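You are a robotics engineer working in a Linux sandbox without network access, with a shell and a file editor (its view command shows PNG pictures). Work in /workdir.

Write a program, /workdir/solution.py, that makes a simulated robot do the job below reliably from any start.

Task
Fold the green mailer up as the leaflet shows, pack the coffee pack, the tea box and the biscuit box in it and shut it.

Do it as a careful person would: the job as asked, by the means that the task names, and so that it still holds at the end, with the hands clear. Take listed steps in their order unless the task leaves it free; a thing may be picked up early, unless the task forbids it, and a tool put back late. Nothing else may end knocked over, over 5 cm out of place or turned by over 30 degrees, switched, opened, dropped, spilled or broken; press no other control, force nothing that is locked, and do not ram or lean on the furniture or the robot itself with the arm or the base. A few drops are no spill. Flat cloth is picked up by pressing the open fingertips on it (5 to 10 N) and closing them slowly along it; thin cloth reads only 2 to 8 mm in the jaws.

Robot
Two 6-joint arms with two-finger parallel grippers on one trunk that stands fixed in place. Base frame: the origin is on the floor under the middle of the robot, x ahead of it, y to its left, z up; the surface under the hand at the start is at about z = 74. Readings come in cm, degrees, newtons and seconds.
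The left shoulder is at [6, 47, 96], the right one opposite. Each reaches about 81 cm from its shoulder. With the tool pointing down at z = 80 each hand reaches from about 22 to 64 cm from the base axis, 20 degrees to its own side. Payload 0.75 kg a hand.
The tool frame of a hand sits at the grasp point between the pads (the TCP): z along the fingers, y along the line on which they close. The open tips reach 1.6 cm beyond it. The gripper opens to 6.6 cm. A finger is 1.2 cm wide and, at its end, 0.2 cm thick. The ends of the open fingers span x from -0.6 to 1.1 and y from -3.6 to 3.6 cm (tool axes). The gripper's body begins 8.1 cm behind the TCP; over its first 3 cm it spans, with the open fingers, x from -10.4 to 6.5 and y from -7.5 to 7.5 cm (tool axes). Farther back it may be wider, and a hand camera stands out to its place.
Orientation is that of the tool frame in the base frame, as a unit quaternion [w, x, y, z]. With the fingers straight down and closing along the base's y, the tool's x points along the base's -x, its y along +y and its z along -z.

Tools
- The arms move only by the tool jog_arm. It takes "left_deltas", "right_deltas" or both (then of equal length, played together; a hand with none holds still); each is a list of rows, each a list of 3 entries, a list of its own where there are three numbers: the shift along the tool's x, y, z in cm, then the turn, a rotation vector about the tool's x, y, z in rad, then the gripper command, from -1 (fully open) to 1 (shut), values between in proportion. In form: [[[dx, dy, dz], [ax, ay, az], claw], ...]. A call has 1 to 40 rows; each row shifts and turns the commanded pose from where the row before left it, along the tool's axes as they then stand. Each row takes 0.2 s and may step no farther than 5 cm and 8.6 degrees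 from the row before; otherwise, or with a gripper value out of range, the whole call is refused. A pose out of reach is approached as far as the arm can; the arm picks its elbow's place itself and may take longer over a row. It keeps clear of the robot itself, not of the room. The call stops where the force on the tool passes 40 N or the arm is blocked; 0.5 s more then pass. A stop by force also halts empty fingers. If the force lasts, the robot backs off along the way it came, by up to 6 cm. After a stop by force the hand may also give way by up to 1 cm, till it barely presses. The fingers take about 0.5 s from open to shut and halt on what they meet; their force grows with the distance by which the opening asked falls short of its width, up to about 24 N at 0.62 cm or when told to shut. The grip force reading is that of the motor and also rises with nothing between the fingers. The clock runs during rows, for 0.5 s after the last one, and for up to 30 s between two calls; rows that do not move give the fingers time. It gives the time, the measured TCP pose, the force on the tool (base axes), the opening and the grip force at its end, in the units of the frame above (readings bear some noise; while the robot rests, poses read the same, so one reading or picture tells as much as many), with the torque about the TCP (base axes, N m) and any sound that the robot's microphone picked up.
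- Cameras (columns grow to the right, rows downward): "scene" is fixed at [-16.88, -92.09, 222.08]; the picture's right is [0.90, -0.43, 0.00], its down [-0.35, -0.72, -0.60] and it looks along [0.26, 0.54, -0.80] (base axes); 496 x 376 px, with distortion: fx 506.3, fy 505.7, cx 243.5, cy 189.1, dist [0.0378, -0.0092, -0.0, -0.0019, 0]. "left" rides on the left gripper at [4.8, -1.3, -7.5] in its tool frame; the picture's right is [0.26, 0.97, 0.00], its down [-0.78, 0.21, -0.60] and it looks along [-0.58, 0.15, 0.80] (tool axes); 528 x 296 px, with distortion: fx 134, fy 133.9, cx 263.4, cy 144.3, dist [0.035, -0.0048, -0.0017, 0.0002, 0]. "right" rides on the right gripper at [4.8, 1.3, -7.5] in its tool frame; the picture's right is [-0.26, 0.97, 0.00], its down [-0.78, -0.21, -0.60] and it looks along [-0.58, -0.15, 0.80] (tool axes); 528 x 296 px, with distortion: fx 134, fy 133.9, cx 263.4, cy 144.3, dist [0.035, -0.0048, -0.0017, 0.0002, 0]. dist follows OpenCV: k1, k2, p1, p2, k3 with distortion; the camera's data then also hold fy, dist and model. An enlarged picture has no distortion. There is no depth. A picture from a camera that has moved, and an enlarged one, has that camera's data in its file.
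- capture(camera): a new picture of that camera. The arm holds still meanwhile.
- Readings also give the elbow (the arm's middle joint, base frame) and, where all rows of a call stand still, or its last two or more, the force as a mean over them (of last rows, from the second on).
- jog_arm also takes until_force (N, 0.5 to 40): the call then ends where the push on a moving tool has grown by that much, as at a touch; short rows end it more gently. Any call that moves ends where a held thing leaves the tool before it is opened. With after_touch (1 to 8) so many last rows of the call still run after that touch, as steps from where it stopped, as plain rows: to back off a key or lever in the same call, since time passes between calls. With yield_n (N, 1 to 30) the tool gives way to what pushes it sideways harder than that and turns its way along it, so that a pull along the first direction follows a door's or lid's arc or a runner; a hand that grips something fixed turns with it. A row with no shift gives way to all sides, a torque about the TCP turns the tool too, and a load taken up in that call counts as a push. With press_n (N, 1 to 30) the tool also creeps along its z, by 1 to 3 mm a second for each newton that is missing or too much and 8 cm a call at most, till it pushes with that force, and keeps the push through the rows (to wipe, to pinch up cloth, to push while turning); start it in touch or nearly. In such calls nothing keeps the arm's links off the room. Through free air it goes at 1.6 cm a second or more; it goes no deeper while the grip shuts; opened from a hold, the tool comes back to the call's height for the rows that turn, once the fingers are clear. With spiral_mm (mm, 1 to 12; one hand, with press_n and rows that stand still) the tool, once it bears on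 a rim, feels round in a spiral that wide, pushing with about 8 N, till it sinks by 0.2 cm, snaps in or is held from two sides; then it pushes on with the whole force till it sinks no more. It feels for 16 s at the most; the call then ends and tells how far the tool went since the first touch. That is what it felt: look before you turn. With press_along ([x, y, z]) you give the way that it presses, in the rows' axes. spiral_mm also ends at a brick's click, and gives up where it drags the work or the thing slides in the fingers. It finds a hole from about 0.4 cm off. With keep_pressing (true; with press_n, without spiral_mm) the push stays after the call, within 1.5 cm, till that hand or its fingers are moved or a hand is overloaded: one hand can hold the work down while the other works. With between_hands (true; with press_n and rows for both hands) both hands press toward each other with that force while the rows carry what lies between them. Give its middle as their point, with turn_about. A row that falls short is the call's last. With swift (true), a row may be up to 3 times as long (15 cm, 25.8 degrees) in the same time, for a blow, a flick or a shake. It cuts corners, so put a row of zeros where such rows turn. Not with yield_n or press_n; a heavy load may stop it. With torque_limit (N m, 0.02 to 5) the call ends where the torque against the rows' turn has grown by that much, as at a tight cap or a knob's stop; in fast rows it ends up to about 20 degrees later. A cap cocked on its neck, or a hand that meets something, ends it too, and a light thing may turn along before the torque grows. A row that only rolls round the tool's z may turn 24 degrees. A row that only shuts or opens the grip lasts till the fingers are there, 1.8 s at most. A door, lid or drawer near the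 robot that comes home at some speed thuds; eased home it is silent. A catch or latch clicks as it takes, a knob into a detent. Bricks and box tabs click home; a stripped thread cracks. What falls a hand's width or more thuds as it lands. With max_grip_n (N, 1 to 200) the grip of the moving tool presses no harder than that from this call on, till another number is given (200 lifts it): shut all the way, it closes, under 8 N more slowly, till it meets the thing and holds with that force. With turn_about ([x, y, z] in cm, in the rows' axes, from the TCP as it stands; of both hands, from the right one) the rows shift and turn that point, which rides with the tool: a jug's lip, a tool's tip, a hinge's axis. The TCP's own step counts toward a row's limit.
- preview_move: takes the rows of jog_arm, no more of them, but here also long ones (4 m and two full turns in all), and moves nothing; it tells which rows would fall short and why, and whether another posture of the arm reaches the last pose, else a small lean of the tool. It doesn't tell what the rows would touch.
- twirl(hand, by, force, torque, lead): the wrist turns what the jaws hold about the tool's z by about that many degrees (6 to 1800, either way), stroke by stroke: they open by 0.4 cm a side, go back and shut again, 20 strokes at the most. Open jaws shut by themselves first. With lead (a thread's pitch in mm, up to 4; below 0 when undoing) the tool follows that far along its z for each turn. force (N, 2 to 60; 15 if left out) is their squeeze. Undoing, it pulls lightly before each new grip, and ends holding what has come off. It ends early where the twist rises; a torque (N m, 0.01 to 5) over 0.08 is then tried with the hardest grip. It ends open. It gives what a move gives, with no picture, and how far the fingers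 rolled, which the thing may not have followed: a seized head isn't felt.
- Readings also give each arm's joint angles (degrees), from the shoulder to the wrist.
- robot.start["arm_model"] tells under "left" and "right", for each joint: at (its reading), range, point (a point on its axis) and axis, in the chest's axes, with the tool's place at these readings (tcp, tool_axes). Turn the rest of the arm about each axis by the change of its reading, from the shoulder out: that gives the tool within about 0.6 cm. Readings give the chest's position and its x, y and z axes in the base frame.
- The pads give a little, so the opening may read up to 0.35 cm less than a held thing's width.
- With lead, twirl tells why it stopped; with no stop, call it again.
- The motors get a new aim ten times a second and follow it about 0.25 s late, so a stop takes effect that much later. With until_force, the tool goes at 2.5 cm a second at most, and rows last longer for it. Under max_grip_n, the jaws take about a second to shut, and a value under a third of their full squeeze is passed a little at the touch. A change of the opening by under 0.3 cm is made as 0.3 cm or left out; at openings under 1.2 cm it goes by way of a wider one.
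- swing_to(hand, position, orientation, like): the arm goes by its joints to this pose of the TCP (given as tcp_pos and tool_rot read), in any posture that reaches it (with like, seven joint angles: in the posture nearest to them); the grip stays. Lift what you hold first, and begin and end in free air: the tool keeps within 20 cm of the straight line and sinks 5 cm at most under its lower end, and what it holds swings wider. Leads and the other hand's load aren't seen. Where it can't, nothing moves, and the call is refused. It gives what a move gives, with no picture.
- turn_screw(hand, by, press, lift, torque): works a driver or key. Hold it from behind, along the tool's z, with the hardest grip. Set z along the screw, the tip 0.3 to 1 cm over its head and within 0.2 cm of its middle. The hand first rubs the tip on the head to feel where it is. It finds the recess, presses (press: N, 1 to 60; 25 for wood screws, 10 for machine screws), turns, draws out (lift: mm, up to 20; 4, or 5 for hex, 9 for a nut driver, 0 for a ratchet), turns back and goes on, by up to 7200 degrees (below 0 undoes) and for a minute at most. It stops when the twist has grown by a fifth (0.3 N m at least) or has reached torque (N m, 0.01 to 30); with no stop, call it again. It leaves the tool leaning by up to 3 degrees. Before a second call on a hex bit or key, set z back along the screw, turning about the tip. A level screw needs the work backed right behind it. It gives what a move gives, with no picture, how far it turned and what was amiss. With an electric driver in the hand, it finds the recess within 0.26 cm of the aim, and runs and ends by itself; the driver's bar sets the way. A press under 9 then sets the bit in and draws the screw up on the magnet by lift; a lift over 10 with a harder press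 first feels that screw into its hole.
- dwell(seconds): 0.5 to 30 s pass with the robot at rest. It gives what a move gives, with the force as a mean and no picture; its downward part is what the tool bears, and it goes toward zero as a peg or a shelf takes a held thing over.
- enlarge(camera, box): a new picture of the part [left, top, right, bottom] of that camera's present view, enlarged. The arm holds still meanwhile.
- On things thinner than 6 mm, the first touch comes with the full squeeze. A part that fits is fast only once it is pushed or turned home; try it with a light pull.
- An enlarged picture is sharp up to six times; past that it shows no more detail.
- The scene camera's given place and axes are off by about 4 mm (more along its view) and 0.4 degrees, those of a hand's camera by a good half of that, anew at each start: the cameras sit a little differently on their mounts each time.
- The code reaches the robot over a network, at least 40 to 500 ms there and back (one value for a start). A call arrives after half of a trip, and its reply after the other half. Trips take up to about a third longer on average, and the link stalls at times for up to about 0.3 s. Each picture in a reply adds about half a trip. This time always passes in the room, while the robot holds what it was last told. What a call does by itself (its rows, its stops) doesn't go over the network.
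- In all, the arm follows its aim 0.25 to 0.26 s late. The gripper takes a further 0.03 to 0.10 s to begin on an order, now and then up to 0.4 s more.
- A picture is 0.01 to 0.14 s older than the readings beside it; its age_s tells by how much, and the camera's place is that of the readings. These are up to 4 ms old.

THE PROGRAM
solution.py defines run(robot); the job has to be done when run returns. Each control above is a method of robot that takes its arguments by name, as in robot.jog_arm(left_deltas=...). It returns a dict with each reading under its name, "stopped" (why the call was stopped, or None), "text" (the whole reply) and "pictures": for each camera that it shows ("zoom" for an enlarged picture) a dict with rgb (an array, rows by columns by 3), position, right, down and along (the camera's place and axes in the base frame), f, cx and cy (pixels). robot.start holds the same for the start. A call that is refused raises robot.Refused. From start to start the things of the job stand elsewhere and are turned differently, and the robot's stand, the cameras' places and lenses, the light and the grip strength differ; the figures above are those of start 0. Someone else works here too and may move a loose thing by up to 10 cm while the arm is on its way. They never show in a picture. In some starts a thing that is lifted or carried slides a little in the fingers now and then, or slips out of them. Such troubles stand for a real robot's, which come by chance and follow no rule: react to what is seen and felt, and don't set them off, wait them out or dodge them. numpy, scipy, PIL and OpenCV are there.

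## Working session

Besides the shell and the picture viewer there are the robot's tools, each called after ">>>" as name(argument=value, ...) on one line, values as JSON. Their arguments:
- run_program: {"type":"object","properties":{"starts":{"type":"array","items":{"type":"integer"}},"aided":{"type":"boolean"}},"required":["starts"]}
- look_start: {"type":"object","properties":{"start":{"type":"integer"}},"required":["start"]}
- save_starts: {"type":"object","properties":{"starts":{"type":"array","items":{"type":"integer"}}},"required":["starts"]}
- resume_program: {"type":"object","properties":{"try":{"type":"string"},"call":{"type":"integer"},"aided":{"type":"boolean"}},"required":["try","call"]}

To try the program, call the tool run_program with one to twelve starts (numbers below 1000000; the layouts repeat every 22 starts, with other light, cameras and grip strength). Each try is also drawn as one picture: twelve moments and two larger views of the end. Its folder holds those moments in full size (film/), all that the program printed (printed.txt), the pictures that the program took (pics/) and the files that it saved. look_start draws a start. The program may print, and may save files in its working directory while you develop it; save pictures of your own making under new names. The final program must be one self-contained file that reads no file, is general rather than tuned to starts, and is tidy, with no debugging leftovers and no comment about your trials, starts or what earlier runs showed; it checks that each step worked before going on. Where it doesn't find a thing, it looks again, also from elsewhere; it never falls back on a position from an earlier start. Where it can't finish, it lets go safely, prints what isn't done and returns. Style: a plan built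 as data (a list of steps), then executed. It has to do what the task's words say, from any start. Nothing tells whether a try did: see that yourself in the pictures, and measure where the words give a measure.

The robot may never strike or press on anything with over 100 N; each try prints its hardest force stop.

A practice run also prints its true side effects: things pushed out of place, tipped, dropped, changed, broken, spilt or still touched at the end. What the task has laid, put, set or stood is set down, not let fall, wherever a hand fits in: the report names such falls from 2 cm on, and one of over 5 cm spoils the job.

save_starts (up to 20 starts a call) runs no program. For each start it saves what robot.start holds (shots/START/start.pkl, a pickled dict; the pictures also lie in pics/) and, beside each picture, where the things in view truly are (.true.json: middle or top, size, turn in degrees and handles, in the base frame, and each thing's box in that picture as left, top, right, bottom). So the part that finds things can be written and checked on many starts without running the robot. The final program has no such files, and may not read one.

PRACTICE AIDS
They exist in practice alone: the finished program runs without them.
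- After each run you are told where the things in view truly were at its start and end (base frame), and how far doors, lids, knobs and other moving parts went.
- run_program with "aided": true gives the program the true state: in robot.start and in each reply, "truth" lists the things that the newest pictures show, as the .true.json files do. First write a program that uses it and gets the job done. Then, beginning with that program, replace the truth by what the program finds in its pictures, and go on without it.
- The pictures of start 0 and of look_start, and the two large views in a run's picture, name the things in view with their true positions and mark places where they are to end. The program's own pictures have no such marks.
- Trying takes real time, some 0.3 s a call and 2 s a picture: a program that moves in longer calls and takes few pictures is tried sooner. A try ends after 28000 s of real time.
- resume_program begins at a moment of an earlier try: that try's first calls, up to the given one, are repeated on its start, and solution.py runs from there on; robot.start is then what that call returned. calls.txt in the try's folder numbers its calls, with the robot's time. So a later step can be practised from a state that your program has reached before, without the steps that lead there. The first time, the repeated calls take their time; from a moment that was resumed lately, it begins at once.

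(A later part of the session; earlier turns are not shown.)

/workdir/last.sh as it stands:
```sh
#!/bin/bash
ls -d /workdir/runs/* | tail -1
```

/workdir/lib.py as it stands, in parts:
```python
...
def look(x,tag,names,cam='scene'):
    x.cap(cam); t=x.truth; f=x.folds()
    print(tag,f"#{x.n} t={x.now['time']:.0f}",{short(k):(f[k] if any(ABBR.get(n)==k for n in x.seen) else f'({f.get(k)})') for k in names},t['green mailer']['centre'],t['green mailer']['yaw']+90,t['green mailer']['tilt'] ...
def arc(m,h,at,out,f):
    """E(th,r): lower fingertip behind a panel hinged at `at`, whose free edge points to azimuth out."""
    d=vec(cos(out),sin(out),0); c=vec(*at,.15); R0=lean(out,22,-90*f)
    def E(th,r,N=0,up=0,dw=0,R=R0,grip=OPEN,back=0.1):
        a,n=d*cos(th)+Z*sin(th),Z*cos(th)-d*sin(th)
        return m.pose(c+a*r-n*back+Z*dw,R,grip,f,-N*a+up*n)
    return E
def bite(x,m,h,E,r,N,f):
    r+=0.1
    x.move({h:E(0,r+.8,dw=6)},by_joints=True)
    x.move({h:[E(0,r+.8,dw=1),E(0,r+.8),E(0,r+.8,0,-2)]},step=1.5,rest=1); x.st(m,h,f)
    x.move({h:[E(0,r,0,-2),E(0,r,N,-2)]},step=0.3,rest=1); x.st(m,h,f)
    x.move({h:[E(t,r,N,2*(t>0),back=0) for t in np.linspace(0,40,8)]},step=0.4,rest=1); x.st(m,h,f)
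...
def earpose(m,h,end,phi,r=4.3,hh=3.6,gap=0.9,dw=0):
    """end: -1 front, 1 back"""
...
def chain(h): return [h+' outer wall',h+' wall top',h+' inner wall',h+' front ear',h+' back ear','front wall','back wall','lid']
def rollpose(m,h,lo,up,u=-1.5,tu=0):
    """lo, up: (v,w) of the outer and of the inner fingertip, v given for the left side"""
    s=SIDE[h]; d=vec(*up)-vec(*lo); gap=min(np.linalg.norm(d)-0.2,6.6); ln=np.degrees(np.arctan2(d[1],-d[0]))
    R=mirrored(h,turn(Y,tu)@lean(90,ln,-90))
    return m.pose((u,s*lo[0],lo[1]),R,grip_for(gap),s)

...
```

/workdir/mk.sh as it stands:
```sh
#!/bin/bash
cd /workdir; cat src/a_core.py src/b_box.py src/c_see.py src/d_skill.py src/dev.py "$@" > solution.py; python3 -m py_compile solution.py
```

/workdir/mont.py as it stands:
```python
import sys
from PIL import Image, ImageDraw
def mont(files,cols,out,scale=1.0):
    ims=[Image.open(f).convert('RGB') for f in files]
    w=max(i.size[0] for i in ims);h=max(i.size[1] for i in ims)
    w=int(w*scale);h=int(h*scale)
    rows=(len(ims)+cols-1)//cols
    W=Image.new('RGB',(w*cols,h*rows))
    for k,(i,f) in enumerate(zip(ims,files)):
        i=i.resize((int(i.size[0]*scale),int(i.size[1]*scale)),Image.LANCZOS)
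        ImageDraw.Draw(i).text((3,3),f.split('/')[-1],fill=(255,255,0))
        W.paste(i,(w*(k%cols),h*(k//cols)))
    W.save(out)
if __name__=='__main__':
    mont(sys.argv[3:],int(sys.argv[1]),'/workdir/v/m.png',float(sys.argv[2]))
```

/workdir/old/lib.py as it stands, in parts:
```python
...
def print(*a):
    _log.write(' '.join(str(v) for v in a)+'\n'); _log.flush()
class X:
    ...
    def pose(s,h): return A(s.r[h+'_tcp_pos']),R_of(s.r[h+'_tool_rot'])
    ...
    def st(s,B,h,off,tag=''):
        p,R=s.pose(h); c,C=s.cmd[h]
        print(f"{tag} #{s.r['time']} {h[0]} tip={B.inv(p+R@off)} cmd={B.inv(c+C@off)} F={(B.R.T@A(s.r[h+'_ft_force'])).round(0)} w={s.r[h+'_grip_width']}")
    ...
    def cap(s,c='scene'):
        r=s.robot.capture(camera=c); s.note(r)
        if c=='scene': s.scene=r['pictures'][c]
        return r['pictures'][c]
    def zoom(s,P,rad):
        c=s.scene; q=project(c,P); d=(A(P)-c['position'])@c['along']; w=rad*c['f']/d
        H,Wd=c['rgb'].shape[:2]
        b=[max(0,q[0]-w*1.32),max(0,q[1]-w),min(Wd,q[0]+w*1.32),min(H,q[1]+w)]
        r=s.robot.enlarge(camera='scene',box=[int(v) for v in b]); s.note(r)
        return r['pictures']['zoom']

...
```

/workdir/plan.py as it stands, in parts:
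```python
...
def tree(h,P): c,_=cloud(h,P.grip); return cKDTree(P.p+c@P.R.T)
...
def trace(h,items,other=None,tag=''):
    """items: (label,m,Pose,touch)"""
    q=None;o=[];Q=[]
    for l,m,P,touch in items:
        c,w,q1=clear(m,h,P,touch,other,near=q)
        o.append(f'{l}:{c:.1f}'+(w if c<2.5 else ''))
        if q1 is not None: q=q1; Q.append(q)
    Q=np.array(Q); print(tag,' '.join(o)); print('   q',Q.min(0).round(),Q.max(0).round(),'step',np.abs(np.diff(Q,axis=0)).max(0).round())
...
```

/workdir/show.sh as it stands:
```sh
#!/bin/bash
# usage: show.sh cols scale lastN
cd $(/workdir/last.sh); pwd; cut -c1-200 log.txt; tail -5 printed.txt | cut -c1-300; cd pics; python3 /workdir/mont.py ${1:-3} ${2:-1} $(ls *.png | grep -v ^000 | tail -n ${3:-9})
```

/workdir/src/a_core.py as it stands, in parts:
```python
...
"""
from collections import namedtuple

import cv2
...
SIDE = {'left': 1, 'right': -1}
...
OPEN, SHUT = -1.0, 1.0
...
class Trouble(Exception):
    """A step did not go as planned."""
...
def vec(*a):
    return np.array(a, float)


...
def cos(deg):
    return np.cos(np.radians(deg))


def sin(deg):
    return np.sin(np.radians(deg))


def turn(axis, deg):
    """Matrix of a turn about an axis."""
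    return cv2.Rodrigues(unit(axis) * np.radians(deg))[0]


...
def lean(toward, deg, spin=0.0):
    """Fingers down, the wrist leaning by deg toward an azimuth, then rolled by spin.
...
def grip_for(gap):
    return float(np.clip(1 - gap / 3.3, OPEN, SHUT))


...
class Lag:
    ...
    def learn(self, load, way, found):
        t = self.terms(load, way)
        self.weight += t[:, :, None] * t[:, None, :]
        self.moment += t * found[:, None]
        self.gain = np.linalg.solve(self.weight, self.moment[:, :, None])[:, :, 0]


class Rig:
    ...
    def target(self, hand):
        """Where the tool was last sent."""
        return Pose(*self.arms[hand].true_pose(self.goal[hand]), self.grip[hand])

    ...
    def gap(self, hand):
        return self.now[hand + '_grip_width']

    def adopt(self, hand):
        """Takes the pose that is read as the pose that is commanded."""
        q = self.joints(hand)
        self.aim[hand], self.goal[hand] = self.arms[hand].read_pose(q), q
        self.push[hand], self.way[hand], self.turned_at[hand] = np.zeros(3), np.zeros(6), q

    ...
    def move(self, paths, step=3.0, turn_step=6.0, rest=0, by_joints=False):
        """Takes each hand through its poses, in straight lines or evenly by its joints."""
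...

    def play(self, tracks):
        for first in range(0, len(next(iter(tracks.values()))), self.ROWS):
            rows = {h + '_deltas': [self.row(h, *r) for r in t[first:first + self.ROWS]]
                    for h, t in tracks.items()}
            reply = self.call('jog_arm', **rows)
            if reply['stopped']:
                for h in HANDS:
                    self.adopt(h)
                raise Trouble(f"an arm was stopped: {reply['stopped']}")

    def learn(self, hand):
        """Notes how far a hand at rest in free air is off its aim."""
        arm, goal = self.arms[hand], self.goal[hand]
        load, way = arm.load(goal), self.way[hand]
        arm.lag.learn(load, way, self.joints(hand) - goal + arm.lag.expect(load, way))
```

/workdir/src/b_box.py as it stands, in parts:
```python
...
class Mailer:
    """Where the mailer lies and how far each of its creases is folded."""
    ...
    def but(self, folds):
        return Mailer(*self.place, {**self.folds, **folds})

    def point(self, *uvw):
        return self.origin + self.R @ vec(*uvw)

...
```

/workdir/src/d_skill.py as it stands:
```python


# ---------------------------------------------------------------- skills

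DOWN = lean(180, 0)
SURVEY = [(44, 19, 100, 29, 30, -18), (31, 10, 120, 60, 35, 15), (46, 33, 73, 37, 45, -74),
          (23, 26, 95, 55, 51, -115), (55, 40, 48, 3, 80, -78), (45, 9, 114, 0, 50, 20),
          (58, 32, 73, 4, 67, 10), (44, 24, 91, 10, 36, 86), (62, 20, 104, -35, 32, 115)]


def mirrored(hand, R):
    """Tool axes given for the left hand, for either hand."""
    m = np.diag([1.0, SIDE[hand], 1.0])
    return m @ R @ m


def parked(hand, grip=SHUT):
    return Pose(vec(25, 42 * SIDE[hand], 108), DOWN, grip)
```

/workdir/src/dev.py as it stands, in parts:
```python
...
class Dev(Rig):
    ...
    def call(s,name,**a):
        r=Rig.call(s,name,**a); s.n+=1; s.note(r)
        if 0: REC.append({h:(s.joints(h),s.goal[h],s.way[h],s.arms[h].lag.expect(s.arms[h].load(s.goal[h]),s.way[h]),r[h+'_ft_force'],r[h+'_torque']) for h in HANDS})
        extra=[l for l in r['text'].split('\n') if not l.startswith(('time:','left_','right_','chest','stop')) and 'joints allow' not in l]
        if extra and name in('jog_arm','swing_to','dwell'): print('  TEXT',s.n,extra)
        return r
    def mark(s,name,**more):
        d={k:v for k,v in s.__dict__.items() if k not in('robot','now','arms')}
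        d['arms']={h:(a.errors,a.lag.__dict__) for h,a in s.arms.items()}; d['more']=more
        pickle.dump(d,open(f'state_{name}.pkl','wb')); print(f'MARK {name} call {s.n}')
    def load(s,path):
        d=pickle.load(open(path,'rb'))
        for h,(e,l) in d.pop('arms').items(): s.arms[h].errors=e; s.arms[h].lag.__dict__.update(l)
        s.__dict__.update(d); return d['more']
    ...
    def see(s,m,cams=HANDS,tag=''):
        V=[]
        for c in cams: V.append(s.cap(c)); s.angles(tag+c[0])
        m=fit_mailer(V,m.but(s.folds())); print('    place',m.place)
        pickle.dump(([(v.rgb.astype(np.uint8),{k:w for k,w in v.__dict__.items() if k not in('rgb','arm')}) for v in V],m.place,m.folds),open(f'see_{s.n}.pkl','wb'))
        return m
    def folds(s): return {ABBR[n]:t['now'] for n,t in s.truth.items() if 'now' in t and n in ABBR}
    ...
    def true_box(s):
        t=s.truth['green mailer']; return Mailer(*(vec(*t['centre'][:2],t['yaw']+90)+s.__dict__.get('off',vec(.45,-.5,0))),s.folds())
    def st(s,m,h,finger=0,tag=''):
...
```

View /workdir/v/m.png

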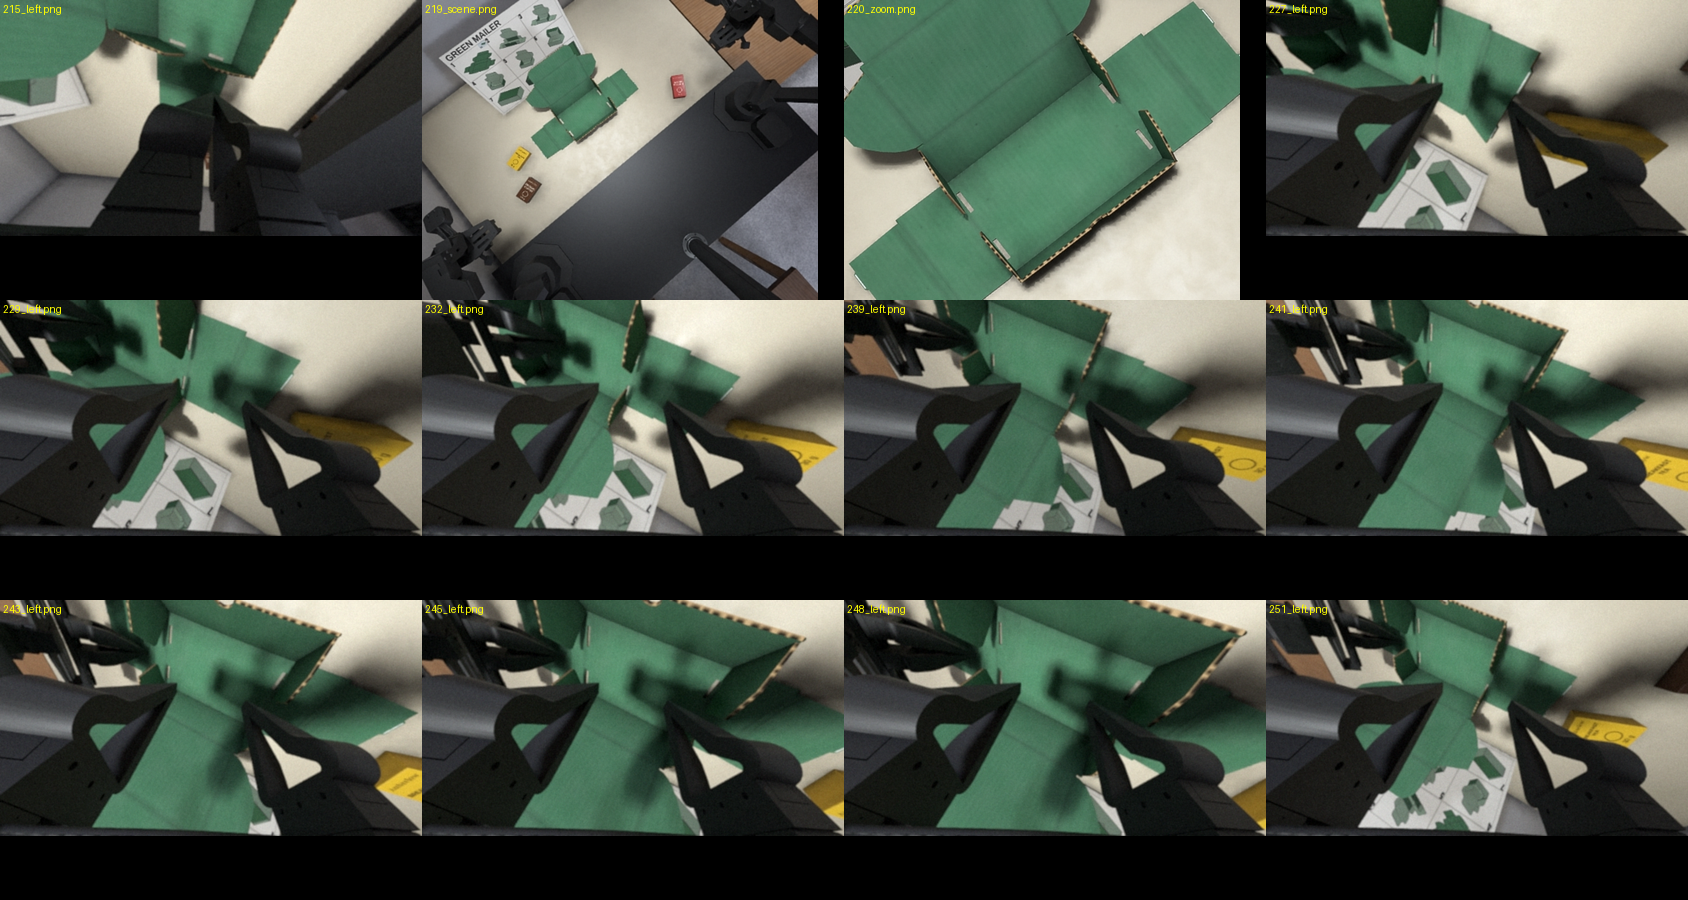

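```bash
cd /workdir && cat >> lib.py <<'EOF'
def clamp_pose(m,h,grip=SHUT,vh=4,w=3.6,ln=30,fw=90,dw=0):
    R=turn(Y,fw-90)@mirrored(h,lean(90,ln,180)); up=vec(-cos(fw),0,sin(fw))
    return m.pose(vec(-6.15,SIDE[h]*vh,.15)+up*w-R[:,2]*dw,R,grip)
def clamp(x,m,h):
    a=m.folds['front wall']; g=grip_for(3.5)
    x.move({h:clamp_pose(m,h,g,fw=(a+90)/2,dw=9)},by_joints=True)
    x.move({h:[clamp_pose(m,h,g,fw=(a+90)/2)]},step=1.5,rest=1)
    x.move({h:[clamp_pose(m,h,grip_for(2),fw=85),clamp_pose(m,h,grip_for(1),fw=88),clamp_pose(m,h,SHUT)]},step=.5,rest=3)
    x.st(m,h); return m.but({'front wall':90})
def unclamp(x,m,h):
    g=grip_for(3.5)
    x.move({h:[clamp_pose(m,h,g)]},rest=3)
    x.move({h:[clamp_pose(m,h,g,fw=84),clamp_pose(m,h,g,fw=84,dw=9)]},step=2)
def carry(x,m,h,to):
    m1=Mailer(*to,m.folds); x.move({h:[clamp_pose(Mailer(*(m.place+(m1.place-m.place)*t)),h) for t in (.25,.5,.75,1)]},step=1.5,turn_step=3,rest=1); return m1
EOF
cat > t1.py <<'EOF'
exec(open('/workdir/plan.py').read())
for pl in ((44,0,0),(40,0,0),(42,4,0),(42,0,-15),(42,0,15)):
  print('=====',pl)
  m=Mailer(*pl,{'front wall':90,'back wall':70})
  h='left';o='right'; H=clamp_pose(m,o); O=tree(o,H)
  trace(o,[('clamp',m,H,('front wall',)),('clamp',m.but({'right front ear':90,'right outer wall':90,'right wall top':90,'right inner wall':90}),H,('front wall',)),('up',m,clamp_pose(m,o,0,fw=82,dw=9),())])
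  for end in (1,-1):
    n='left '+('back' if end>0 else 'front')+' ear'
    trace(h,[(p,m.but({n:max(p,0)}),earpose(m,h,end,p),(n,)) for p in (-20,30,60,90,120,150)],O)
  m=m.but({'left front ear':88,'left back ear':85})
  R=lean(90,22,-90); it=[]
  T=('left inner wall','left outer wall','left wall top')
  for v,w,a,b in [(23.4,.1,0,0),(8,10.3,90,30),(5.8,8.5,95,55),(5.2,6.4,95,85),(5.6,4.7,90,110)]:
    mm=m.but({'left outer wall':a,'left wall top':b/2,'left inner wall':b/2})
    it.append((f'{v},{w}',mm,m.pose((-1.5,v,w),R,OPEN,1),T))
  trace(h,it,O)
  it=[]
  for lo,up,a,b,bw in [((15,3),(11.1,8.5),50,60,65),((10.6,3.5),(6.7,9),90,55,65),((10.6,3.5),(5.8,6.6),90,90,70),((10.6,3.5),(6.3,4.5),90,120,80),((10.6,3.3),(8,3.3),90,150,83),((10.6,3.3),(9.3,3.3),90,180,85)]:
      mm=m.but({'left outer wall':a,'left wall top':b/2,'left inner wall':b/2,'back wall':bw})
      it.append((f'{b}',mm,rollpose(m,h,lo,up,u=-3.2),T+('left front ear',)))
  trace(h,it,O)
EOF
python3 t1.py
```

```text
===== (44, 0, 0)
 clamp:1.0fing+-RFE clamp:0.8fing+-RIW up:4.8
   q [ 45.  19.  95.  34.  29. 103.] [ 45.  37. 109.  41.  33. 106.] step [ 0. 18. 14.  7.  4.  3.]
 -20:2.1rail-table 30:3.7 60:4.2 90:3.5 120:3.1 150:2.1d405-LW
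   q [ 24.  34.  98. -76. -32. 122.] [ 38.  44. 110. -57. -17. 136.] step [ 4.  7. 10.  9.  4.  9.]
 -20:2.2fing--FW 30:2.6 60:2.0fing+-FW 90:2.4fing+-FW 120:2.3fing+-FW 150:1.6fing+-FW
   q [ 42.  30.  61.   0.  44. 129.] [ 47.  51. 101.   6.  73. 137.] step [ 4.  5. 10.  5.  9.  4.]
 23.4,0.1:6.0 8,10.3:3.2 5.8,8.5:1.0fing--other 5.2,6.4:0.2fing--other 5.6,4.7:0.9fing--other
   q [27. 33. 72. 19. 36. -0.] [ 45.  44. 106.  35.  54.  35.] step [16.  4. 29. 15. 18. 33.]
 60:3.6 55:2.8 90:2.3fing+-FW 120:0.3d405-LW 150:-0.1d405-LID 180:-0.1d405-LID
   q [ 25.  35.  75.   0.  36. -47.] [ 47.  44. 112.  89.  61.  47.] step [ 7.  5. 13. 42. 13. 44.]
===== (40, 0, 0)
 clamp:1.0fing+-RFE clamp:0.8fing+-RIW up:4.2
   q [ 49.  15. 102.  34.  25. 102.] [ 49.  33. 116.  44.  28. 109.] step [ 0. 18. 13. 11.  3.  7.]
 -20:2.1rail-table 30:3.7 60:4.4 90:3.6 120:3.2 150:2.1d405-LW
   q [ 26.  31. 107. -65. -33. 109.] [ 41.  40. 119. -40. -18. 125.] step [4. 6. 9. 9. 4. 8.]
 -20:2.2fing--FW 30:2.6 60:2.0fing+-FW 90:2.4fing+-FW 120:2.3fing+-FW 150:1.6fing+-FW
   q [ 46.  26.  72.   0.  41. 132.] [ 50.  45. 108.   6.  67. 140.] step [4. 5. 9. 6. 8. 4.]
 23.4,0.1:5.2 8,10.3:3.2 5.8,8.5:1.0fing--other 5.2,6.4:0.2fing--other 5.6,4.7:0.9fing--other
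   q [30. 29. 81. 20. 31. -3.] [ 48.  39. 114.  39.  49.  37.] step [16.  4. 29. 19. 18. 38.]
 60:3.6 55:2.8 90:-9.0reach 120:-9.0reach 150:-9.0reach 180:-9.0reach
   q [ 28.  31. 115. -86. -46. 126.] [ 34.  33. 120. -84. -43. 131.] step [6. 1. 5. 2. 3. 5.]
===== (42, 4, 0)
 clamp:1.0fing+-RFE clamp:0.8fing+-RIW up:4.7
   q [ 50.  21.  90.  28.  28. 112.] [ 51.  39. 105.  37.  32. 117.] step [ 0. 18. 15.  9.  4.  5.]
 -20:2.1rail-table 30:3.7 60:4.4 90:3.6 120:3.2 150:2.1d405-LW
   q [ 20.  30. 107. -73. -36. 114.] [ 35.  41. 119. -51. -21. 128.] step [5. 6. 9. 8. 4. 8.]
 -20:2.2fing--FW 30:2.6 60:2.0fing+-FW 90:2.4fing+-FW 120:2.3fing+-FW 150:1.6fing+-FW
   q [ 40.  24.  78.   0.  40. 125.] [ 46.  42. 112.   7.  65. 135.] step [4. 4. 8. 5. 8. 4.]
 23.4,0.1:5.7 8,10.3:3.2 5.8,8.5:1.0fing--other 5.2,6.4:0.2fing--other 5.6,4.7:0.9fing--other
   q [23. 28. 86. 22. 34. -9.] [ 43.  36. 114.  38.  49.  30.] step [18.  4. 25. 16. 15. 37.]
 60:3.6 55:2.8 90:2.3fing+-FW 120:0.3d405-LW 150:-0.1d405-LID 180:-0.1d405-LID
   q [ 20.  29.  89.   0.  34. -54.] [ 46.  37. 120.  90.  54.  46.] step [ 8.  4. 11. 38. 13. 42.]
===== (42, 0, -15)
 clamp:1.0fing+-RFE clamp:0.8fing+-RIW up:3.3
   q [ 53.  16. 101.   9.  20. 128.] [ 56.  34. 113.  34.  20. 151.] step [ 3. 18. 12. 25.  1. 23.]
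 -20:1.9d405-leaflet 30:3.7 60:4.4 90:3.6 120:3.2 150:2.1d405-LW
   q [ 23.  39.  81.  79.  28. -39.] [ 35.  52. 101.  91.  43. -28.] step [ 4.  8. 13.  5.  4.  8.]
 -20:2.2fing--FW 30:2.6 60:2.0fing+-FW 90:2.4fing+-FW 120:2.3fing+-FW 150:1.6fing+-FW
   q [ 40.  31.  62.   0.  47. 111.] [ 47.  50. 100.   7.  74. 121.] step [ 3.  5.  9.  4. 10.  4.]
 23.4,0.1:5.7 8,10.3:3.2 5.8,8.5:1.0fing--other 5.2,6.4:0.2fing--other 5.6,4.7:0.9fing--other
   q [ 25.  38.  70.  22.  49. -10.] [45. 45. 92. 29. 61. 19.] step [17.  3. 19.  7. 12. 27.]
 60:3.6 55:2.8 90:2.3fing+-FW 120:0.3d405-LW 150:-0.1d405-LID 180:-0.1d405-LID
   q [ 22.  38.  75.   0.  48. -40.] [46. 44. 97. 71. 61. 31.] step [ 8.  4.  9. 29.  9. 28.]
===== (42, 0, 15)
 clamp:1.0fing+-RFE clamp:0.8fing+-RIW up:5.8
   q [39. 21. 93. 39. 40. 84.] [ 42.  38. 106.  41.  42.  88.] step [ 3. 17. 14.  2.  3.  4.]
 -20:2.1rail-table 30:3.7 60:4.2 90:3.5 120:3.1 150:2.1d405-LW
   q [ 31.  29. 112. -29. -30.  74.] [ 47.  36. 125.  12. -16. 103.] step [ 5.  5.  6. 13.  4.  9.]
 -20:2.2fing--FW 30:2.6 60:2.0fing+-FW 90:2.4fing+-FW 120:2.3fing+-FW 150:1.6fing+-FW
   q [ 49.  28.  70.   0.  41. 152.] [ 55.  46. 106.   7.  67. 158.] step [ 5.  5. 10.  7.  7.  5.]
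 23.4,0.1:3.3 8,10.3:3.2 5.8,8.5:1.0fing--other 5.2,6.4:0.2fing--other 5.6,4.7:0.9fing--other
   q [36. 25. 81. 14. 20. 11.] [ 49.  39. 123.  44.  44.  56.] step [12.  5. 36. 29. 24. 43.]
 60:3.6 55:2.8 90:-9.0reach 120:0.3d405-LW 150:-0.1d405-LID 180:-0.1d405-LID
   q [ 36.  28.  82. -56. -39.  59.] [ 52.  41. 129.   9.  58. 119.] step [ 9.  6. 29. 65. 75. 61.]
```

```bash
cd /workdir && sed -i 's/vec(.45,-.5,0)/vec(.25,-.45,-.3)/' src/dev.py && cat > e.py <<'EOF'
def main(x):
    x.load('/workdir/runs/030_start5/state_ears.pkl'); m=x.true_box(); print(m.place)
    h='left'; o='right'; s=1; C=chain(h)
    m=clamp(x,m,o); look(x,'clamped',C,o)
    m=carry(x,m,o,(42,-1,-12)); x.st(m,o)
    x.move({h:m.pose((-3,s*19,16),mirrored(h,lean(90,15,-90)),0)},by_joints=True)
    m=x.see(m,[h]); print(x.true_box().place)
    x.mark('clamped',m=m.place)
    R=mirrored(h,lean(90,22,-90))
    P=lambda v,w,push=(0,0,0),u=0:m.pose((u,s*v,w),R,0,s,push)
    E0=arc(m,h,(0,s*16.95),90*s,s); E=lambda *a,**k:E0(*a,grip=0,**k)
    bite(x,m,h,E,6.47,5,s); look(x,'bite',C,h)
    for v,w,uu in [(19.5,4.4,0),(16,7,-1),(12,9.3,-1),(8.5,10,-1.5),(6.2,8.8,-1.5),(5.2,6.4,-1.5),(5.5,5.0,-1.5)]:
        x.move({h:P(v,w,u=uu)},step=1.2,rest=1); look(x,f'{v},{w}',C,h)
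    x.call('dwell',seconds=8)
    x.move({h:[P(5.2,6.4,u=-1.5),P(6.2,8.8,u=-1.5),P(8.5,10.2,u=-1.5),P(12,11,u=-1.5),P(15,14,u=-1.5)]},step=1.5,rest=1); look(x,'rest',C,h)
    x.mark('sweep',m=m.place)
EOF
./mk.sh lib.py e.py
```

```text
(no output)
```

>>> resume_program(try="030_start5", call=180, aided=true)

```text
start 5: the program ran to its end; ended at 455 s after 29 calls; force stops 0; side effects: welcome front is still touched; picture: runs/031_start5/film.png
truly, at the start (base frame, cm): green mailer middle [28.8, 5.4, 74.1], turned -80.0 degrees; coffee pack middle [33.4, 35.1, 75.6], turned -163.0 degrees; green mailer inside top [29.2, 5.5, 74.3], turned -80.0 degrees; tea box middle [45.6, 30.5, 75.5], turned -164.0 degrees; biscuit box middle [27.5, -37.1, 75.3], turned -123.0 degrees; green mailer right outer wall middle [31.1, -7.9, 74.1], turned to 0.0 degrees (shut 90.0, open 0.0); green mailer right back ear middle [40.0, -5.6, 74.1], turned to 0.0 degrees (shut 90.0, open 0.0); green mailer right wall top middle [31.7, -11.3, 74.1], turned to 0.0 degrees (shut 90.0, open 0.0); green mailer right inner wall middle [32.3, -14.7, 74.1], turned to 0.0 degrees (shut 90.0, open 0.0); green mailer right front ear middle [22.0, -8.7, 74.1], turned to -0.0 degrees (shut 90.0, open 0.0); green mailer back wall middle [38.0, 7.0, 74.1], turned to -0.0 degrees (shut 90.0, open 0.0); green mailer right lid wing middle [49.1, -2.8, 74.1], turned to 0.0 degrees (shut 90.0, open 0.0); green mailer front wall middle [19.7, 3.9, 74.1], turned to 0.0 degrees (shut 90.0, open 0.0); green mailer left back ear middle [35.7, 19.5, 74.1], turned to 0.0 degrees (shut 90.0, open 0.0); green mailer lid middle [47.0, 8.5, 74.1], turned to -0.0 degrees (shut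 90.0, open 0.0); green mailer left inner wall middle [25.4, 25.5, 74.1], turned to 0.0 degrees (shut 90.0, open 0.0)
truly, at the end (base frame, cm): green mailer middle [41.8, -1.1, 74.3], turned -102.0 degrees; coffee pack middle [33.4, 35.1, 75.6], turned -163.0 degrees; green mailer inside top [42.2, -1.2, 74.4], turned -102.0 degrees; tea box middle [45.6, 30.5, 75.5], turned -164.0 degrees; biscuit box middle [27.5, -37.1, 75.3], turned -123.0 degrees; green mailer front wall middle [35.8, 0.2, 77.5], turned to 88.8 degrees (shut 90.0, open 0.0); green mailer right front ear middle [36.2, -10.5, 77.5], turned to 82.2 degrees (shut 90.0, open 0.0); green mailer left inner wall middle [44.7, 11.3, 82.4], turned to 50.9 degrees (shut 90.0, open 0.0); green mailer left wall top middle [45.0, 12.9, 79.5], turned to 21.0 degrees (shut 90.0, open 0.0); green mailer right outer wall middle [38.9, -14.3, 74.4], turned to 0.1 degrees (shut 90.0, open 0.0); green mailer right back ear middle [44.4, -11.9, 78.1], turned to 90.5 degrees (shut 90.0, open 0.0); green mailer left front ear middle [40.6, 9.5, 77.4], turned to 87.4 degrees (shut 90.0, open 0.0); green mailer left outer wall middle [44.5, 10.9, 76.7], turned to 51.4 degrees (shut 90.0, open 0.0); green mailer left lid wing middle [55.2, 7.8, 85.5], turned to 0.2 degrees (shut 90.0, open 0.0); green mailer right wall top middle [38.1, -17.7, 74.4], turned to 0.7 degrees (shut 90.0, open 0.0); green mailer back wall middle [49.0, -2.7, 77.1], turned to 66.9 degrees (shut 90.0, open 0.0)
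truly, parts that move: green mailer right outer wall turns from 90 (shut) to 0 (open) degrees: 0 at the start, -0.1 to 2.7 on the way, 0.1 at the end; green mailer right back ear turns from 90 (shut) to 0 (open) degrees: 0 at the start, -0.9 to 152.5 on the way, 90.5 at the end; green mailer right wall top turns from 90 (shut) to 0 (open) degrees: 0 at the start, 0 to 0.9 on the way, 0.7 at the end; green mailer right inner wall turns from 90 (shut) to 0 (open) degrees: 0 at the start, 0 to 0 on the way, -0 at the end; green mailer right front ear turns from 90 (shut) to 0 (open) degrees: -0 at the start, -0 to 141.4 on the way, 82.2 at the end; green mailer back wall turns from 90 (shut) to 0 (open) degrees: -0 at the start, -0 to 71.5 on the way, 66.9 at the end; green mailer right lid wing turns from 90 (shut) to 0 (open) degrees: 0 at the start, 0 to 21.9 on the way, 16.1 at the end; green mailer front wall turns from 90 (shut) to 0 (open) degrees: 0 at the start, 0 to 91.5 on the way, 88.8 at the end
```

```bash
cd /workdir && ./show.sh 4 0.8 11
```

```text
/workdir/runs/031_start5
[43.95 -1.65 -2.3 ]
 #183 r tip=[-6.11 -3.99  3.78] goal=[-6.15 -4.    3.75] F=[-6. -5.  3.] w=0.19
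clamped #184 t=418 {'LOW': '(0.0)', 'LWT': '(0.7)', 'LIW': '(0.1)', 'LFE': 87.3, 'LBE': 85.6, 'FW': 89.5, 'BW': 64.6, 'LID': -0.4} [43.8, -1.4, 74.2] -2.0 0
 #185 r tip=[-5.93 -4.    3.93] goal=[-6.15 -4.    3.75] F=[ 4.  6. -3.] w=0.19
    l  M=[41.8, -0.9] -12 FW=89 RFE=82 RBE=91 BW=66 LFE=87
    place [ 42.15  -1.26 -12.08]
[ 42.05  -1.35 -12.3 ]
MARK clamped call 187
 #189 l tip=[-0.07 24.47  0.19] goal=[-0.   24.32  0.05] F=[ 2. -2.  6.] w=3.27
 #190 l tip=[-0.14 23.24 -0.06] goal=[-0.   23.52  0.05] F=[-3.  5.  2.] w=3.34
 #191 l tip=[-0.15 21.88  4.43] goal=[ 0.   21.98  4.37] F=[-1.  4. -4.] w=3.34
bite #192 t=432 {'LOW': 12.2, 'LWT': 11.1, 'LIW': 10.3, 'LFE': 87.3, 'LBE': 85.6, 'FW': 89.1, 'BW': 65.6, 'LID': '(-0.4)'} [41.8, -1.0, 74.2] -12.0 1
19.5,4.4 #194 t=434 {'LOW': 15.1, 'LWT': 16.1, 'LIW': 14.4, 'LFE': 87.3, 'LBE': 85.6, 'FW': 89.1, 'BW': 65.8, 'LID': '(-0.4)'} [41.8, -1.1, 74.2] -13.0 1
16,7 #196 t=436 {'LOW': 38.0, 'LWT': 23.7, 'LIW': 8.0, 'LFE': 87.3, 'LBE': 85.5, 'FW': 89.3, 'BW': '(65.8)', 'LID': '(-0.4)'} [41.8, -1.1, 74.2] -12.0 1
12,9.3 #198 t=437 {'LOW': 68.8, 'LWT': 19.3, 'LIW': 5.5, 'LFE': 87.9, 'LBE': 85.5, 'FW': 89.1, 'BW': '(65.8)', 'LID': '(-0.4)'} [41.8, -1.1, 74.2] -12.0 1
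8.5,10 #200 t=439 {'LOW': 89.5, 'LWT': 18.2, 'LIW': 4.9, 'LFE': 89.5, 'LBE': 90.7, 'FW': 88.9, 'BW': '(65.8)', 'LID': '(-0.4)'} [41.8, -1.0, 74.2] -12.0 1
6.2,8.8 #202 t=440 {'LOW': 90.4, 'LWT': 43.1, 'LIW': 12.6, 'LFE': 90.1, 'LBE': 97.5, 'FW': 88.8, 'BW': 65.9, 'LID': '(-0.4)'} [41.9, -1.2, 74.3] -13.0 1
5.2,6.4 #204 t=442 {'LOW': 90.5, 'LWT': 37.8, 'LIW': 55.2, 'LFE': 92.7, 'LBE': 96.4, 'FW': 88.7, 'BW': 65.9, 'LID': -0.4} [41.9, -1.2, 74.3] -13.0 1
5.5,5.0 #206 t=444 {'LOW': 90.5, 'LWT': 23.9, 'LIW': 83.0, 'LFE': 92.9, 'LBE': 93.2, 'FW': 88.6, 'BW': 65.8, 'LID': -0.4} [41.9, -1.2, 74.3] -13.0 1
rest #209 t=455 {'LOW': 51.4, 'LWT': 21.0, 'LIW': 50.9, 'LFE': 87.4, 'LBE': 85.7, 'FW': 88.8, 'BW': '(66.8)', 'LID': '(-0.4)'} [41.8, -1.1, 74.3] -12.0 1
MARK sweep call 209
```

View /workdir/v/m.png

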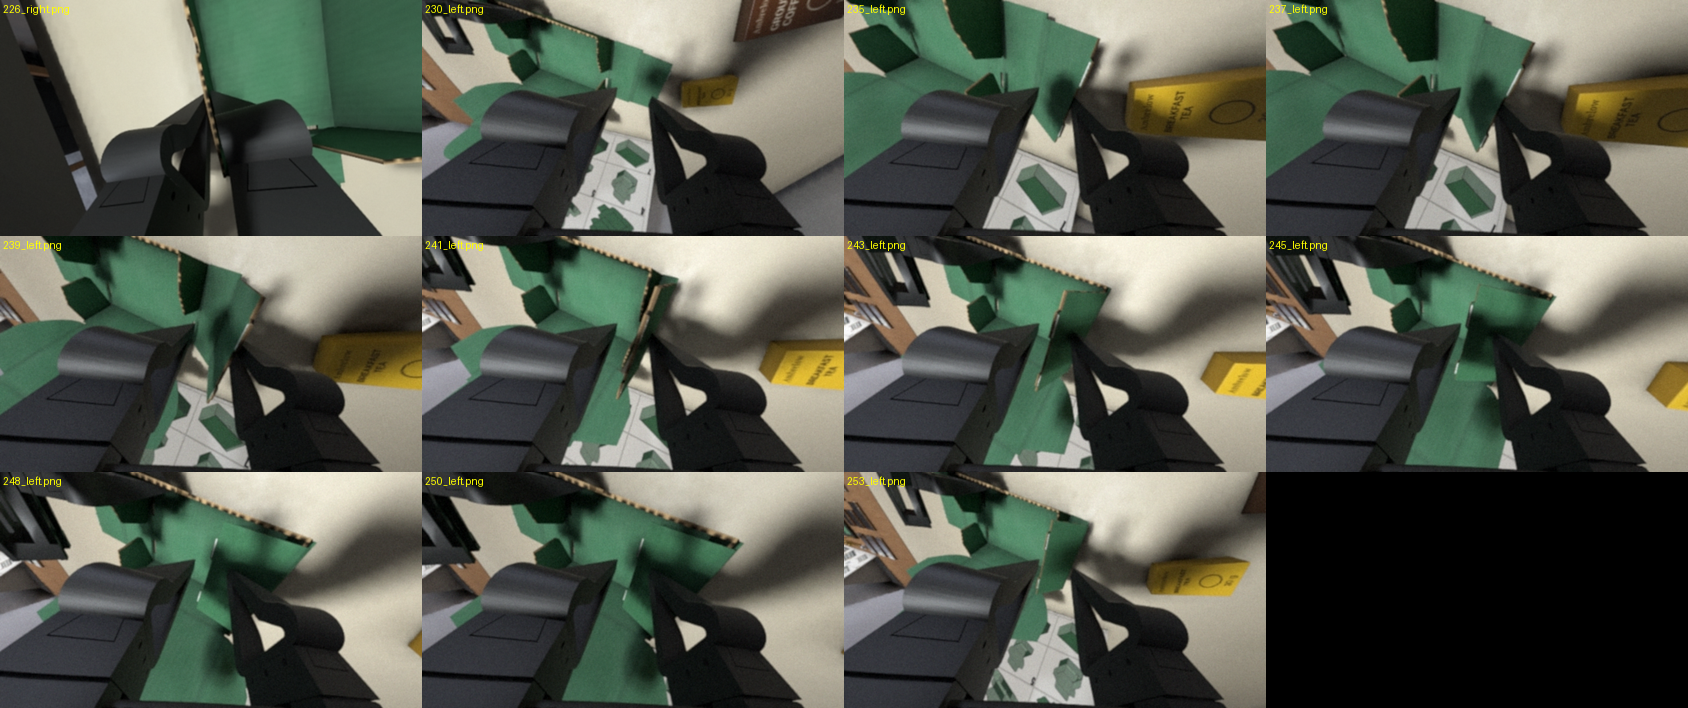

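```bash
cd /workdir && cat > e.py <<'EOF'
def main(x):
    m=Mailer(*x.load('/workdir/runs/031_start5/state_sweep.pkl')['m'],x.folds())
    h='left'; o='right'; s=1; C=chain(h)
    Q=lambda lo,up:rollpose(m,h,lo,up,u=-3.0)
    x.move({h:[Q((18,12),(14,17.5)),Q((18,5),(14,10.5)),Q((16,3.5),(12,9))]},step=2)
    for lo,up in [((12.5,3.5),(8.5,9)),((10.7,3.5),(6.7,9)),((10.7,3.5),(5.8,6.6)),((10.7,3.5),(6.3,4.5)),((10.7,3.3),(7.6,3.3)),((10.7,3.0),(8.5,3.0)),((10.7,3.0),(9.1,3.0)),((10.2,3.0),(9.8,3.0))]:
        P=Q(lo,up); P0=x.target(h)
        path=[]
        x.move({h:P},step=0.7,turn_step=4,rest=3); print('gap',x.gap(h),x.now[h+'_gripper_force']); look(x,f'{lo},{up}',C,h)
    x.mark('pinch',m=m.place)
    x.move({h:Q((11.5,3.0),(7.5,3.0))},rest=4); look(x,'open',C,h)
    x.move({h:[Q((13,3.0),(7,3.0)),Q((13,13),(7,13))]}); look(x,'up',C,h)
    x.move({h:parked(h)},by_joints=True); x.cap(); x.zoom(m.point(0,10,4),9)
EOF
./mk.sh lib.py e.py
```

```text
(no output)
```

>>> resume_program(try="031_start5", call=209, aided=true)

```text
start 5: the program ran to its end; ended at 467 s after 8 calls; force stops 0; side effects: welcome front is still touched; welcome left side is still touched; welcome left inner is still touched; picture: runs/032_start5/film.png
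truly, at the start (base frame, cm): green mailer middle [28.8, 5.4, 74.1], turned -80.0 degrees; coffee pack middle [33.4, 35.1, 75.6], turned -163.0 degrees; green mailer inside top [29.2, 5.5, 74.3], turned -80.0 degrees; tea box middle [45.6, 30.5, 75.5], turned -164.0 degrees; biscuit box middle [27.5, -37.1, 75.3], turned -123.0 degrees; green mailer right outer wall middle [31.1, -7.9, 74.1], turned to 0.0 degrees (shut 90.0, open 0.0); green mailer right back ear middle [40.0, -5.6, 74.1], turned to 0.0 degrees (shut 90.0, open 0.0); green mailer right wall top middle [31.7, -11.3, 74.1], turned to 0.0 degrees (shut 90.0, open 0.0); green mailer right inner wall middle [32.3, -14.7, 74.1], turned to 0.0 degrees (shut 90.0, open 0.0); green mailer right front ear middle [22.0, -8.7, 74.1], turned to -0.0 degrees (shut 90.0, open 0.0); green mailer back wall middle [38.0, 7.0, 74.1], turned to -0.0 degrees (shut 90.0, open 0.0); green mailer right lid wing middle [49.1, -2.8, 74.1], turned to 0.0 degrees (shut 90.0, open 0.0); green mailer front wall middle [19.7, 3.9, 74.1], turned to 0.0 degrees (shut 90.0, open 0.0); green mailer left back ear middle [35.7, 19.5, 74.1], turned to 0.0 degrees (shut 90.0, open 0.0); green mailer lid middle [47.0, 8.5, 74.1], turned to -0.0 degrees (shut 90.0, open 0.0); green mailer left inner wall middle [25.4, 25.5, 74.1], turned to 0.0 degrees (shut 90.0, open 0.0)
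truly, at the end (base frame, cm): green mailer middle [41.9, -1.1, 74.4], turned -103.0 degrees; coffee pack middle [33.4, 35.1, 75.6], turned -163.0 degrees; green mailer inside top [42.3, -1.2, 74.5], turned -103.0 degrees; tea box middle [45.6, 30.5, 75.5], turned -164.0 degrees; biscuit box middle [27.5, -37.1, 75.3], turned -123.0 degrees; green mailer left wall top middle [44.4, 8.8, 81.0], turned to 23.5 degrees (shut 90.0, open 0.0); green mailer left front ear middle [40.8, 9.4, 77.6], turned to 89.7 degrees (shut 90.0, open 0.0); green mailer left inner wall middle [43.7, 5.7, 80.4], turned to 82.5 degrees (shut 90.0, open 0.0); green mailer left outer wall middle [44.3, 9.0, 77.5], turned to 90.1 degrees (shut 90.0, open 0.0); green mailer front wall middle [35.9, 0.3, 77.7], turned to 87.4 degrees (shut 90.0, open 0.0); green mailer right front ear middle [36.3, -10.4, 77.6], turned to 82.2 degrees (shut 90.0, open 0.0); green mailer right outer wall middle [38.9, -14.3, 74.4], turned to 0.1 degrees (shut 90.0, open 0.0); green mailer right back ear middle [44.5, -11.9, 78.0], turned to 90.5 degrees (shut 90.0, open 0.0); green mailer back wall middle [49.2, -2.7, 77.0], turned to 67.1 degrees (shut 90.0, open 0.0); green mailer right wall top middle [38.2, -17.7, 74.4], turned to 0.7 degrees (shut 90.0, open 0.0); green mailer left lid wing middle [55.6, 7.6, 85.4], turned to 0.2 degrees (shut 90.0, open 0.0)
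truly, parts that move: green mailer right outer wall turns from 90 (shut) to 0 (open) degrees: 0 at the start, 0 to 0.2 on the way, 0.1 at the end; green mailer right back ear turns from 90 (shut) to 0 (open) degrees: 0 at the start, 0 to 90.7 on the way, 90.5 at the end; green mailer right wall top turns from 90 (shut) to 0 (open) degrees: 0 at the start, 0 to 0.8 on the way, 0.7 at the end; green mailer right inner wall turns from 90 (shut) to 0 (open) degrees: 0 at the start, 0 to 0 on the way, -0 at the end; green mailer right front ear turns from 90 (shut) to 0 (open) degrees: -0 at the start, -0 to 82.2 on the way, 82.2 at the end; green mailer back wall turns from 90 (shut) to 0 (open) degrees: -0 at the start, -0 to 67.1 on the way, 67.1 at the end; green mailer right lid wing turns from 90 (shut) to 0 (open) degrees: 0 at the start, 0 to 16.1 on the way, 16.1 at the end; green mailer front wall turns from 90 (shut) to 0 (open) degrees: 0 at the start, 0 to 89.5 on the way, 87.4 at the end
```

```bash
cd /workdir && ./show.sh 4 0.8 12
```

```text
/workdir/runs/032_start5
gap 6.61 0.1
(12.5, 3.5),(8.5, 9) #212 t=461 {'LOW': 71.3, 'LWT': 23.1, 'LIW': 56.2, 'LFE': 87.7, 'LBE': 85.7, 'FW': 88.1, 'BW': 66.9, 'LID': '(-0.4)'} [41.8, -1.0, 74.3] -12.0 2
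gap 6.61 0.1
(10.7, 3.5),(6.7, 9) #214 t=463 {'LOW': 79.0, 'LWT': 22.9, 'LIW': 55.5, 'LFE': 88.5, 'LBE': 85.7, 'FW': 87.9, 'BW': 66.9, 'LID': '(-0.4)'} [41.8, -1.0, 74.3] -12.0 2
gap 5.59 0.1
(10.7, 3.5),(5.8, 6.6) #216 t=465 {'LOW': 87.4, 'LWT': 30.3, 'LIW': 70.5, 'LFE': 89.3, 'LBE': 88.4, 'FW': 87.7, 'BW': 66.9, 'LID': '(-0.4)'} [41.8, -1.0, 74.4] -12.0 2
Traceback (most recent call last):
  File "solution.py", line 685, in run
    try: main(Dev(robot))
         ~~~~^^^^^^^^^^^^
  File "solution.py", line 792, in main
    x.move({h:P},step=0.7,turn_step=4,rest=3); print('gap',x.gap(h),x.now[h+'_gripper_force']); look(x,f'{lo},{up}',C,h)
    ~~~~~~^^^^^^^^^^^^^^^^^^^^^^^^^^^^^^^^^^^
  File "solution.py", line 268, in move
    self.play({h: t[1:] + t[-1:] * rest for h, t in tracks.items()})
    ~~~~~~~~~^^^^^^^^^^^^^^^^^^^^^^^^^^^^^^^^^^^^^^^^^^^^^^^^^^^^^^^
  File "solution.py", line 316, in play
    raise Trouble(f"an arm was stopped: {reply['stopped']}")
<run_path>.Trouble: an arm was stopped: stopped in row 3 (left hand): the held thing left the tool; the commanded pose is now the measured one
```

View /workdir/v/m.png

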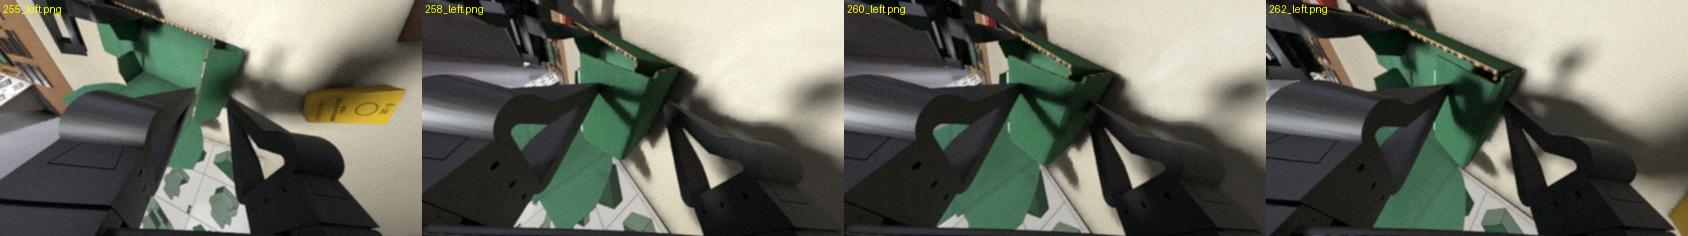

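```bash
cd /workdir && python3 - <<'EOF'
s=open('src/a_core.py').read()
old=s[s.index("    def play(self, tracks):"):s.index("    def learn(self, hand):\n        \"\"\"Notes")]
new='''    def play(self, tracks):
        """Sends the tracks as rows; card that slips off a fingertip does not end them."""
        first, slips = 0, 0
        while first < len(next(iter(tracks.values()))):
            rows = {h + '_deltas': [self.row(h, *r) for r in t[first:first + self.ROWS]]
                    for h, t in tracks.items()}
            stopped = self.call('jog_arm', **rows)['stopped']
            if not stopped:
                first += self.ROWS
                continue
            for h in tracks:
                self.adopt(h)
            row, slips = re.search(r'row (\\d+)', stopped), slips + 1
            if 'left the tool' not in stopped or not row or slips > 8:
                raise Trouble(f'an arm was stopped: {stopped}')
            first += int(row[1]) - 1

'''
s=s.replace(old,new).replace("from collections import namedtuple\n","import re\nfrom collections import namedtuple\n")
open('src/a_core.py','w').write(s)
EOF
./mk.sh lib.py e.py
```

```text
(no output)
```

>>> resume_program(try="031_start5", call=209, aided=true)

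```text
start 5: the program ran to its end; ended at 484 s after 25 calls; force stops 0; side effects: welcome front is still touched; picture: runs/033_start5/film.png
truly, at the start (base frame, cm): green mailer middle [28.8, 5.4, 74.1], turned -80.0 degrees; coffee pack middle [33.4, 35.1, 75.6], turned -163.0 degrees; green mailer inside top [29.2, 5.5, 74.3], turned -80.0 degrees; tea box middle [45.6, 30.5, 75.5], turned -164.0 degrees; biscuit box middle [27.5, -37.1, 75.3], turned -123.0 degrees; green mailer right outer wall middle [31.1, -7.9, 74.1], turned to 0.0 degrees (shut 90.0, open 0.0); green mailer right back ear middle [40.0, -5.6, 74.1], turned to 0.0 degrees (shut 90.0, open 0.0); green mailer right wall top middle [31.7, -11.3, 74.1], turned to 0.0 degrees (shut 90.0, open 0.0); green mailer right inner wall middle [32.3, -14.7, 74.1], turned to 0.0 degrees (shut 90.0, open 0.0); green mailer right front ear middle [22.0, -8.7, 74.1], turned to -0.0 degrees (shut 90.0, open 0.0); green mailer back wall middle [38.0, 7.0, 74.1], turned to -0.0 degrees (shut 90.0, open 0.0); green mailer right lid wing middle [49.1, -2.8, 74.1], turned to 0.0 degrees (shut 90.0, open 0.0); green mailer front wall middle [19.7, 3.9, 74.1], turned to 0.0 degrees (shut 90.0, open 0.0); green mailer left back ear middle [35.7, 19.5, 74.1], turned to 0.0 degrees (shut 90.0, open 0.0); green mailer lid middle [47.0, 8.5, 74.1], turned to -0.0 degrees (shut 90.0, open 0.0); green mailer left inner wall middle [25.4, 25.5, 74.1], turned to 0.0 degrees (shut 90.0, open 0.0)
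truly, at the end (base frame, cm): green mailer middle [41.9, -1.1, 74.4], turned -102.0 degrees; coffee pack middle [33.4, 35.1, 75.6], turned -163.0 degrees; green mailer inside top [42.2, -1.2, 74.5], turned -102.0 degrees; tea box middle [45.6, 30.5, 75.5], turned -164.0 degrees; biscuit box middle [27.5, -37.1, 75.3], turned -123.0 degrees; green mailer front wall middle [35.8, 0.3, 77.5], turned to 89.1 degrees (shut 90.0, open 0.0); green mailer right front ear middle [36.3, -10.4, 77.7], turned to 82.2 degrees (shut 90.0, open 0.0); green mailer right outer wall middle [39.0, -14.3, 74.6], turned to 0.1 degrees (shut 90.0, open 0.0); green mailer right back ear middle [44.3, -11.8, 78.4], turned to 90.5 degrees (shut 90.0, open 0.0); green mailer back wall middle [49.0, -2.6, 77.3], turned to 68.9 degrees (shut 90.0, open 0.0); green mailer right wall top middle [38.2, -17.7, 74.7], turned to 0.7 degrees (shut 90.0, open 0.0); green mailer left front ear middle [40.7, 9.5, 77.3], turned to 87.4 degrees (shut 90.0, open 0.0); green mailer right inner wall middle [37.5, -21.1, 74.8], turned to -0.0 degrees (shut 90.0, open 0.0); green mailer left outer wall middle [44.5, 10.9, 76.6], turned to 51.5 degrees (shut 90.0, open 0.0); green mailer left inner wall middle [44.6, 11.0, 81.9], turned to 61.6 degrees (shut 90.0, open 0.0); green mailer left back ear middle [48.6, 7.9, 78.0], turned to 85.7 degrees (shut 90.0, open 0.0)
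truly, parts that move: green mailer right outer wall turns from 90 (shut) to 0 (open) degrees: 0 at the start, 0 to 0.2 on the way, 0.1 at the end; green mailer right back ear turns from 90 (shut) to 0 (open) degrees: 0 at the start, 0 to 90.5 on the way, 90.5 at the end; green mailer right wall top turns from 90 (shut) to 0 (open) degrees: 0 at the start, 0 to 0.7 on the way, 0.7 at the end; green mailer right inner wall turns from 90 (shut) to 0 (open) degrees: 0 at the start, 0 to 0 on the way, -0 at the end; green mailer right front ear turns from 90 (shut) to 0 (open) degrees: -0 at the start, -0 to 82.2 on the way, 82.2 at the end; green mailer back wall turns from 90 (shut) to 0 (open) degrees: -0 at the start, -0 to 68.9 on the way, 68.9 at the end; green mailer right lid wing turns from 90 (shut) to 0 (open) degrees: 0 at the start, 0 to 0 on the way, 0 at the end; green mailer front wall turns from 90 (shut) to 0 (open) degrees: 0 at the start, 0 to 89.1 on the way, 89.1 at the end
```

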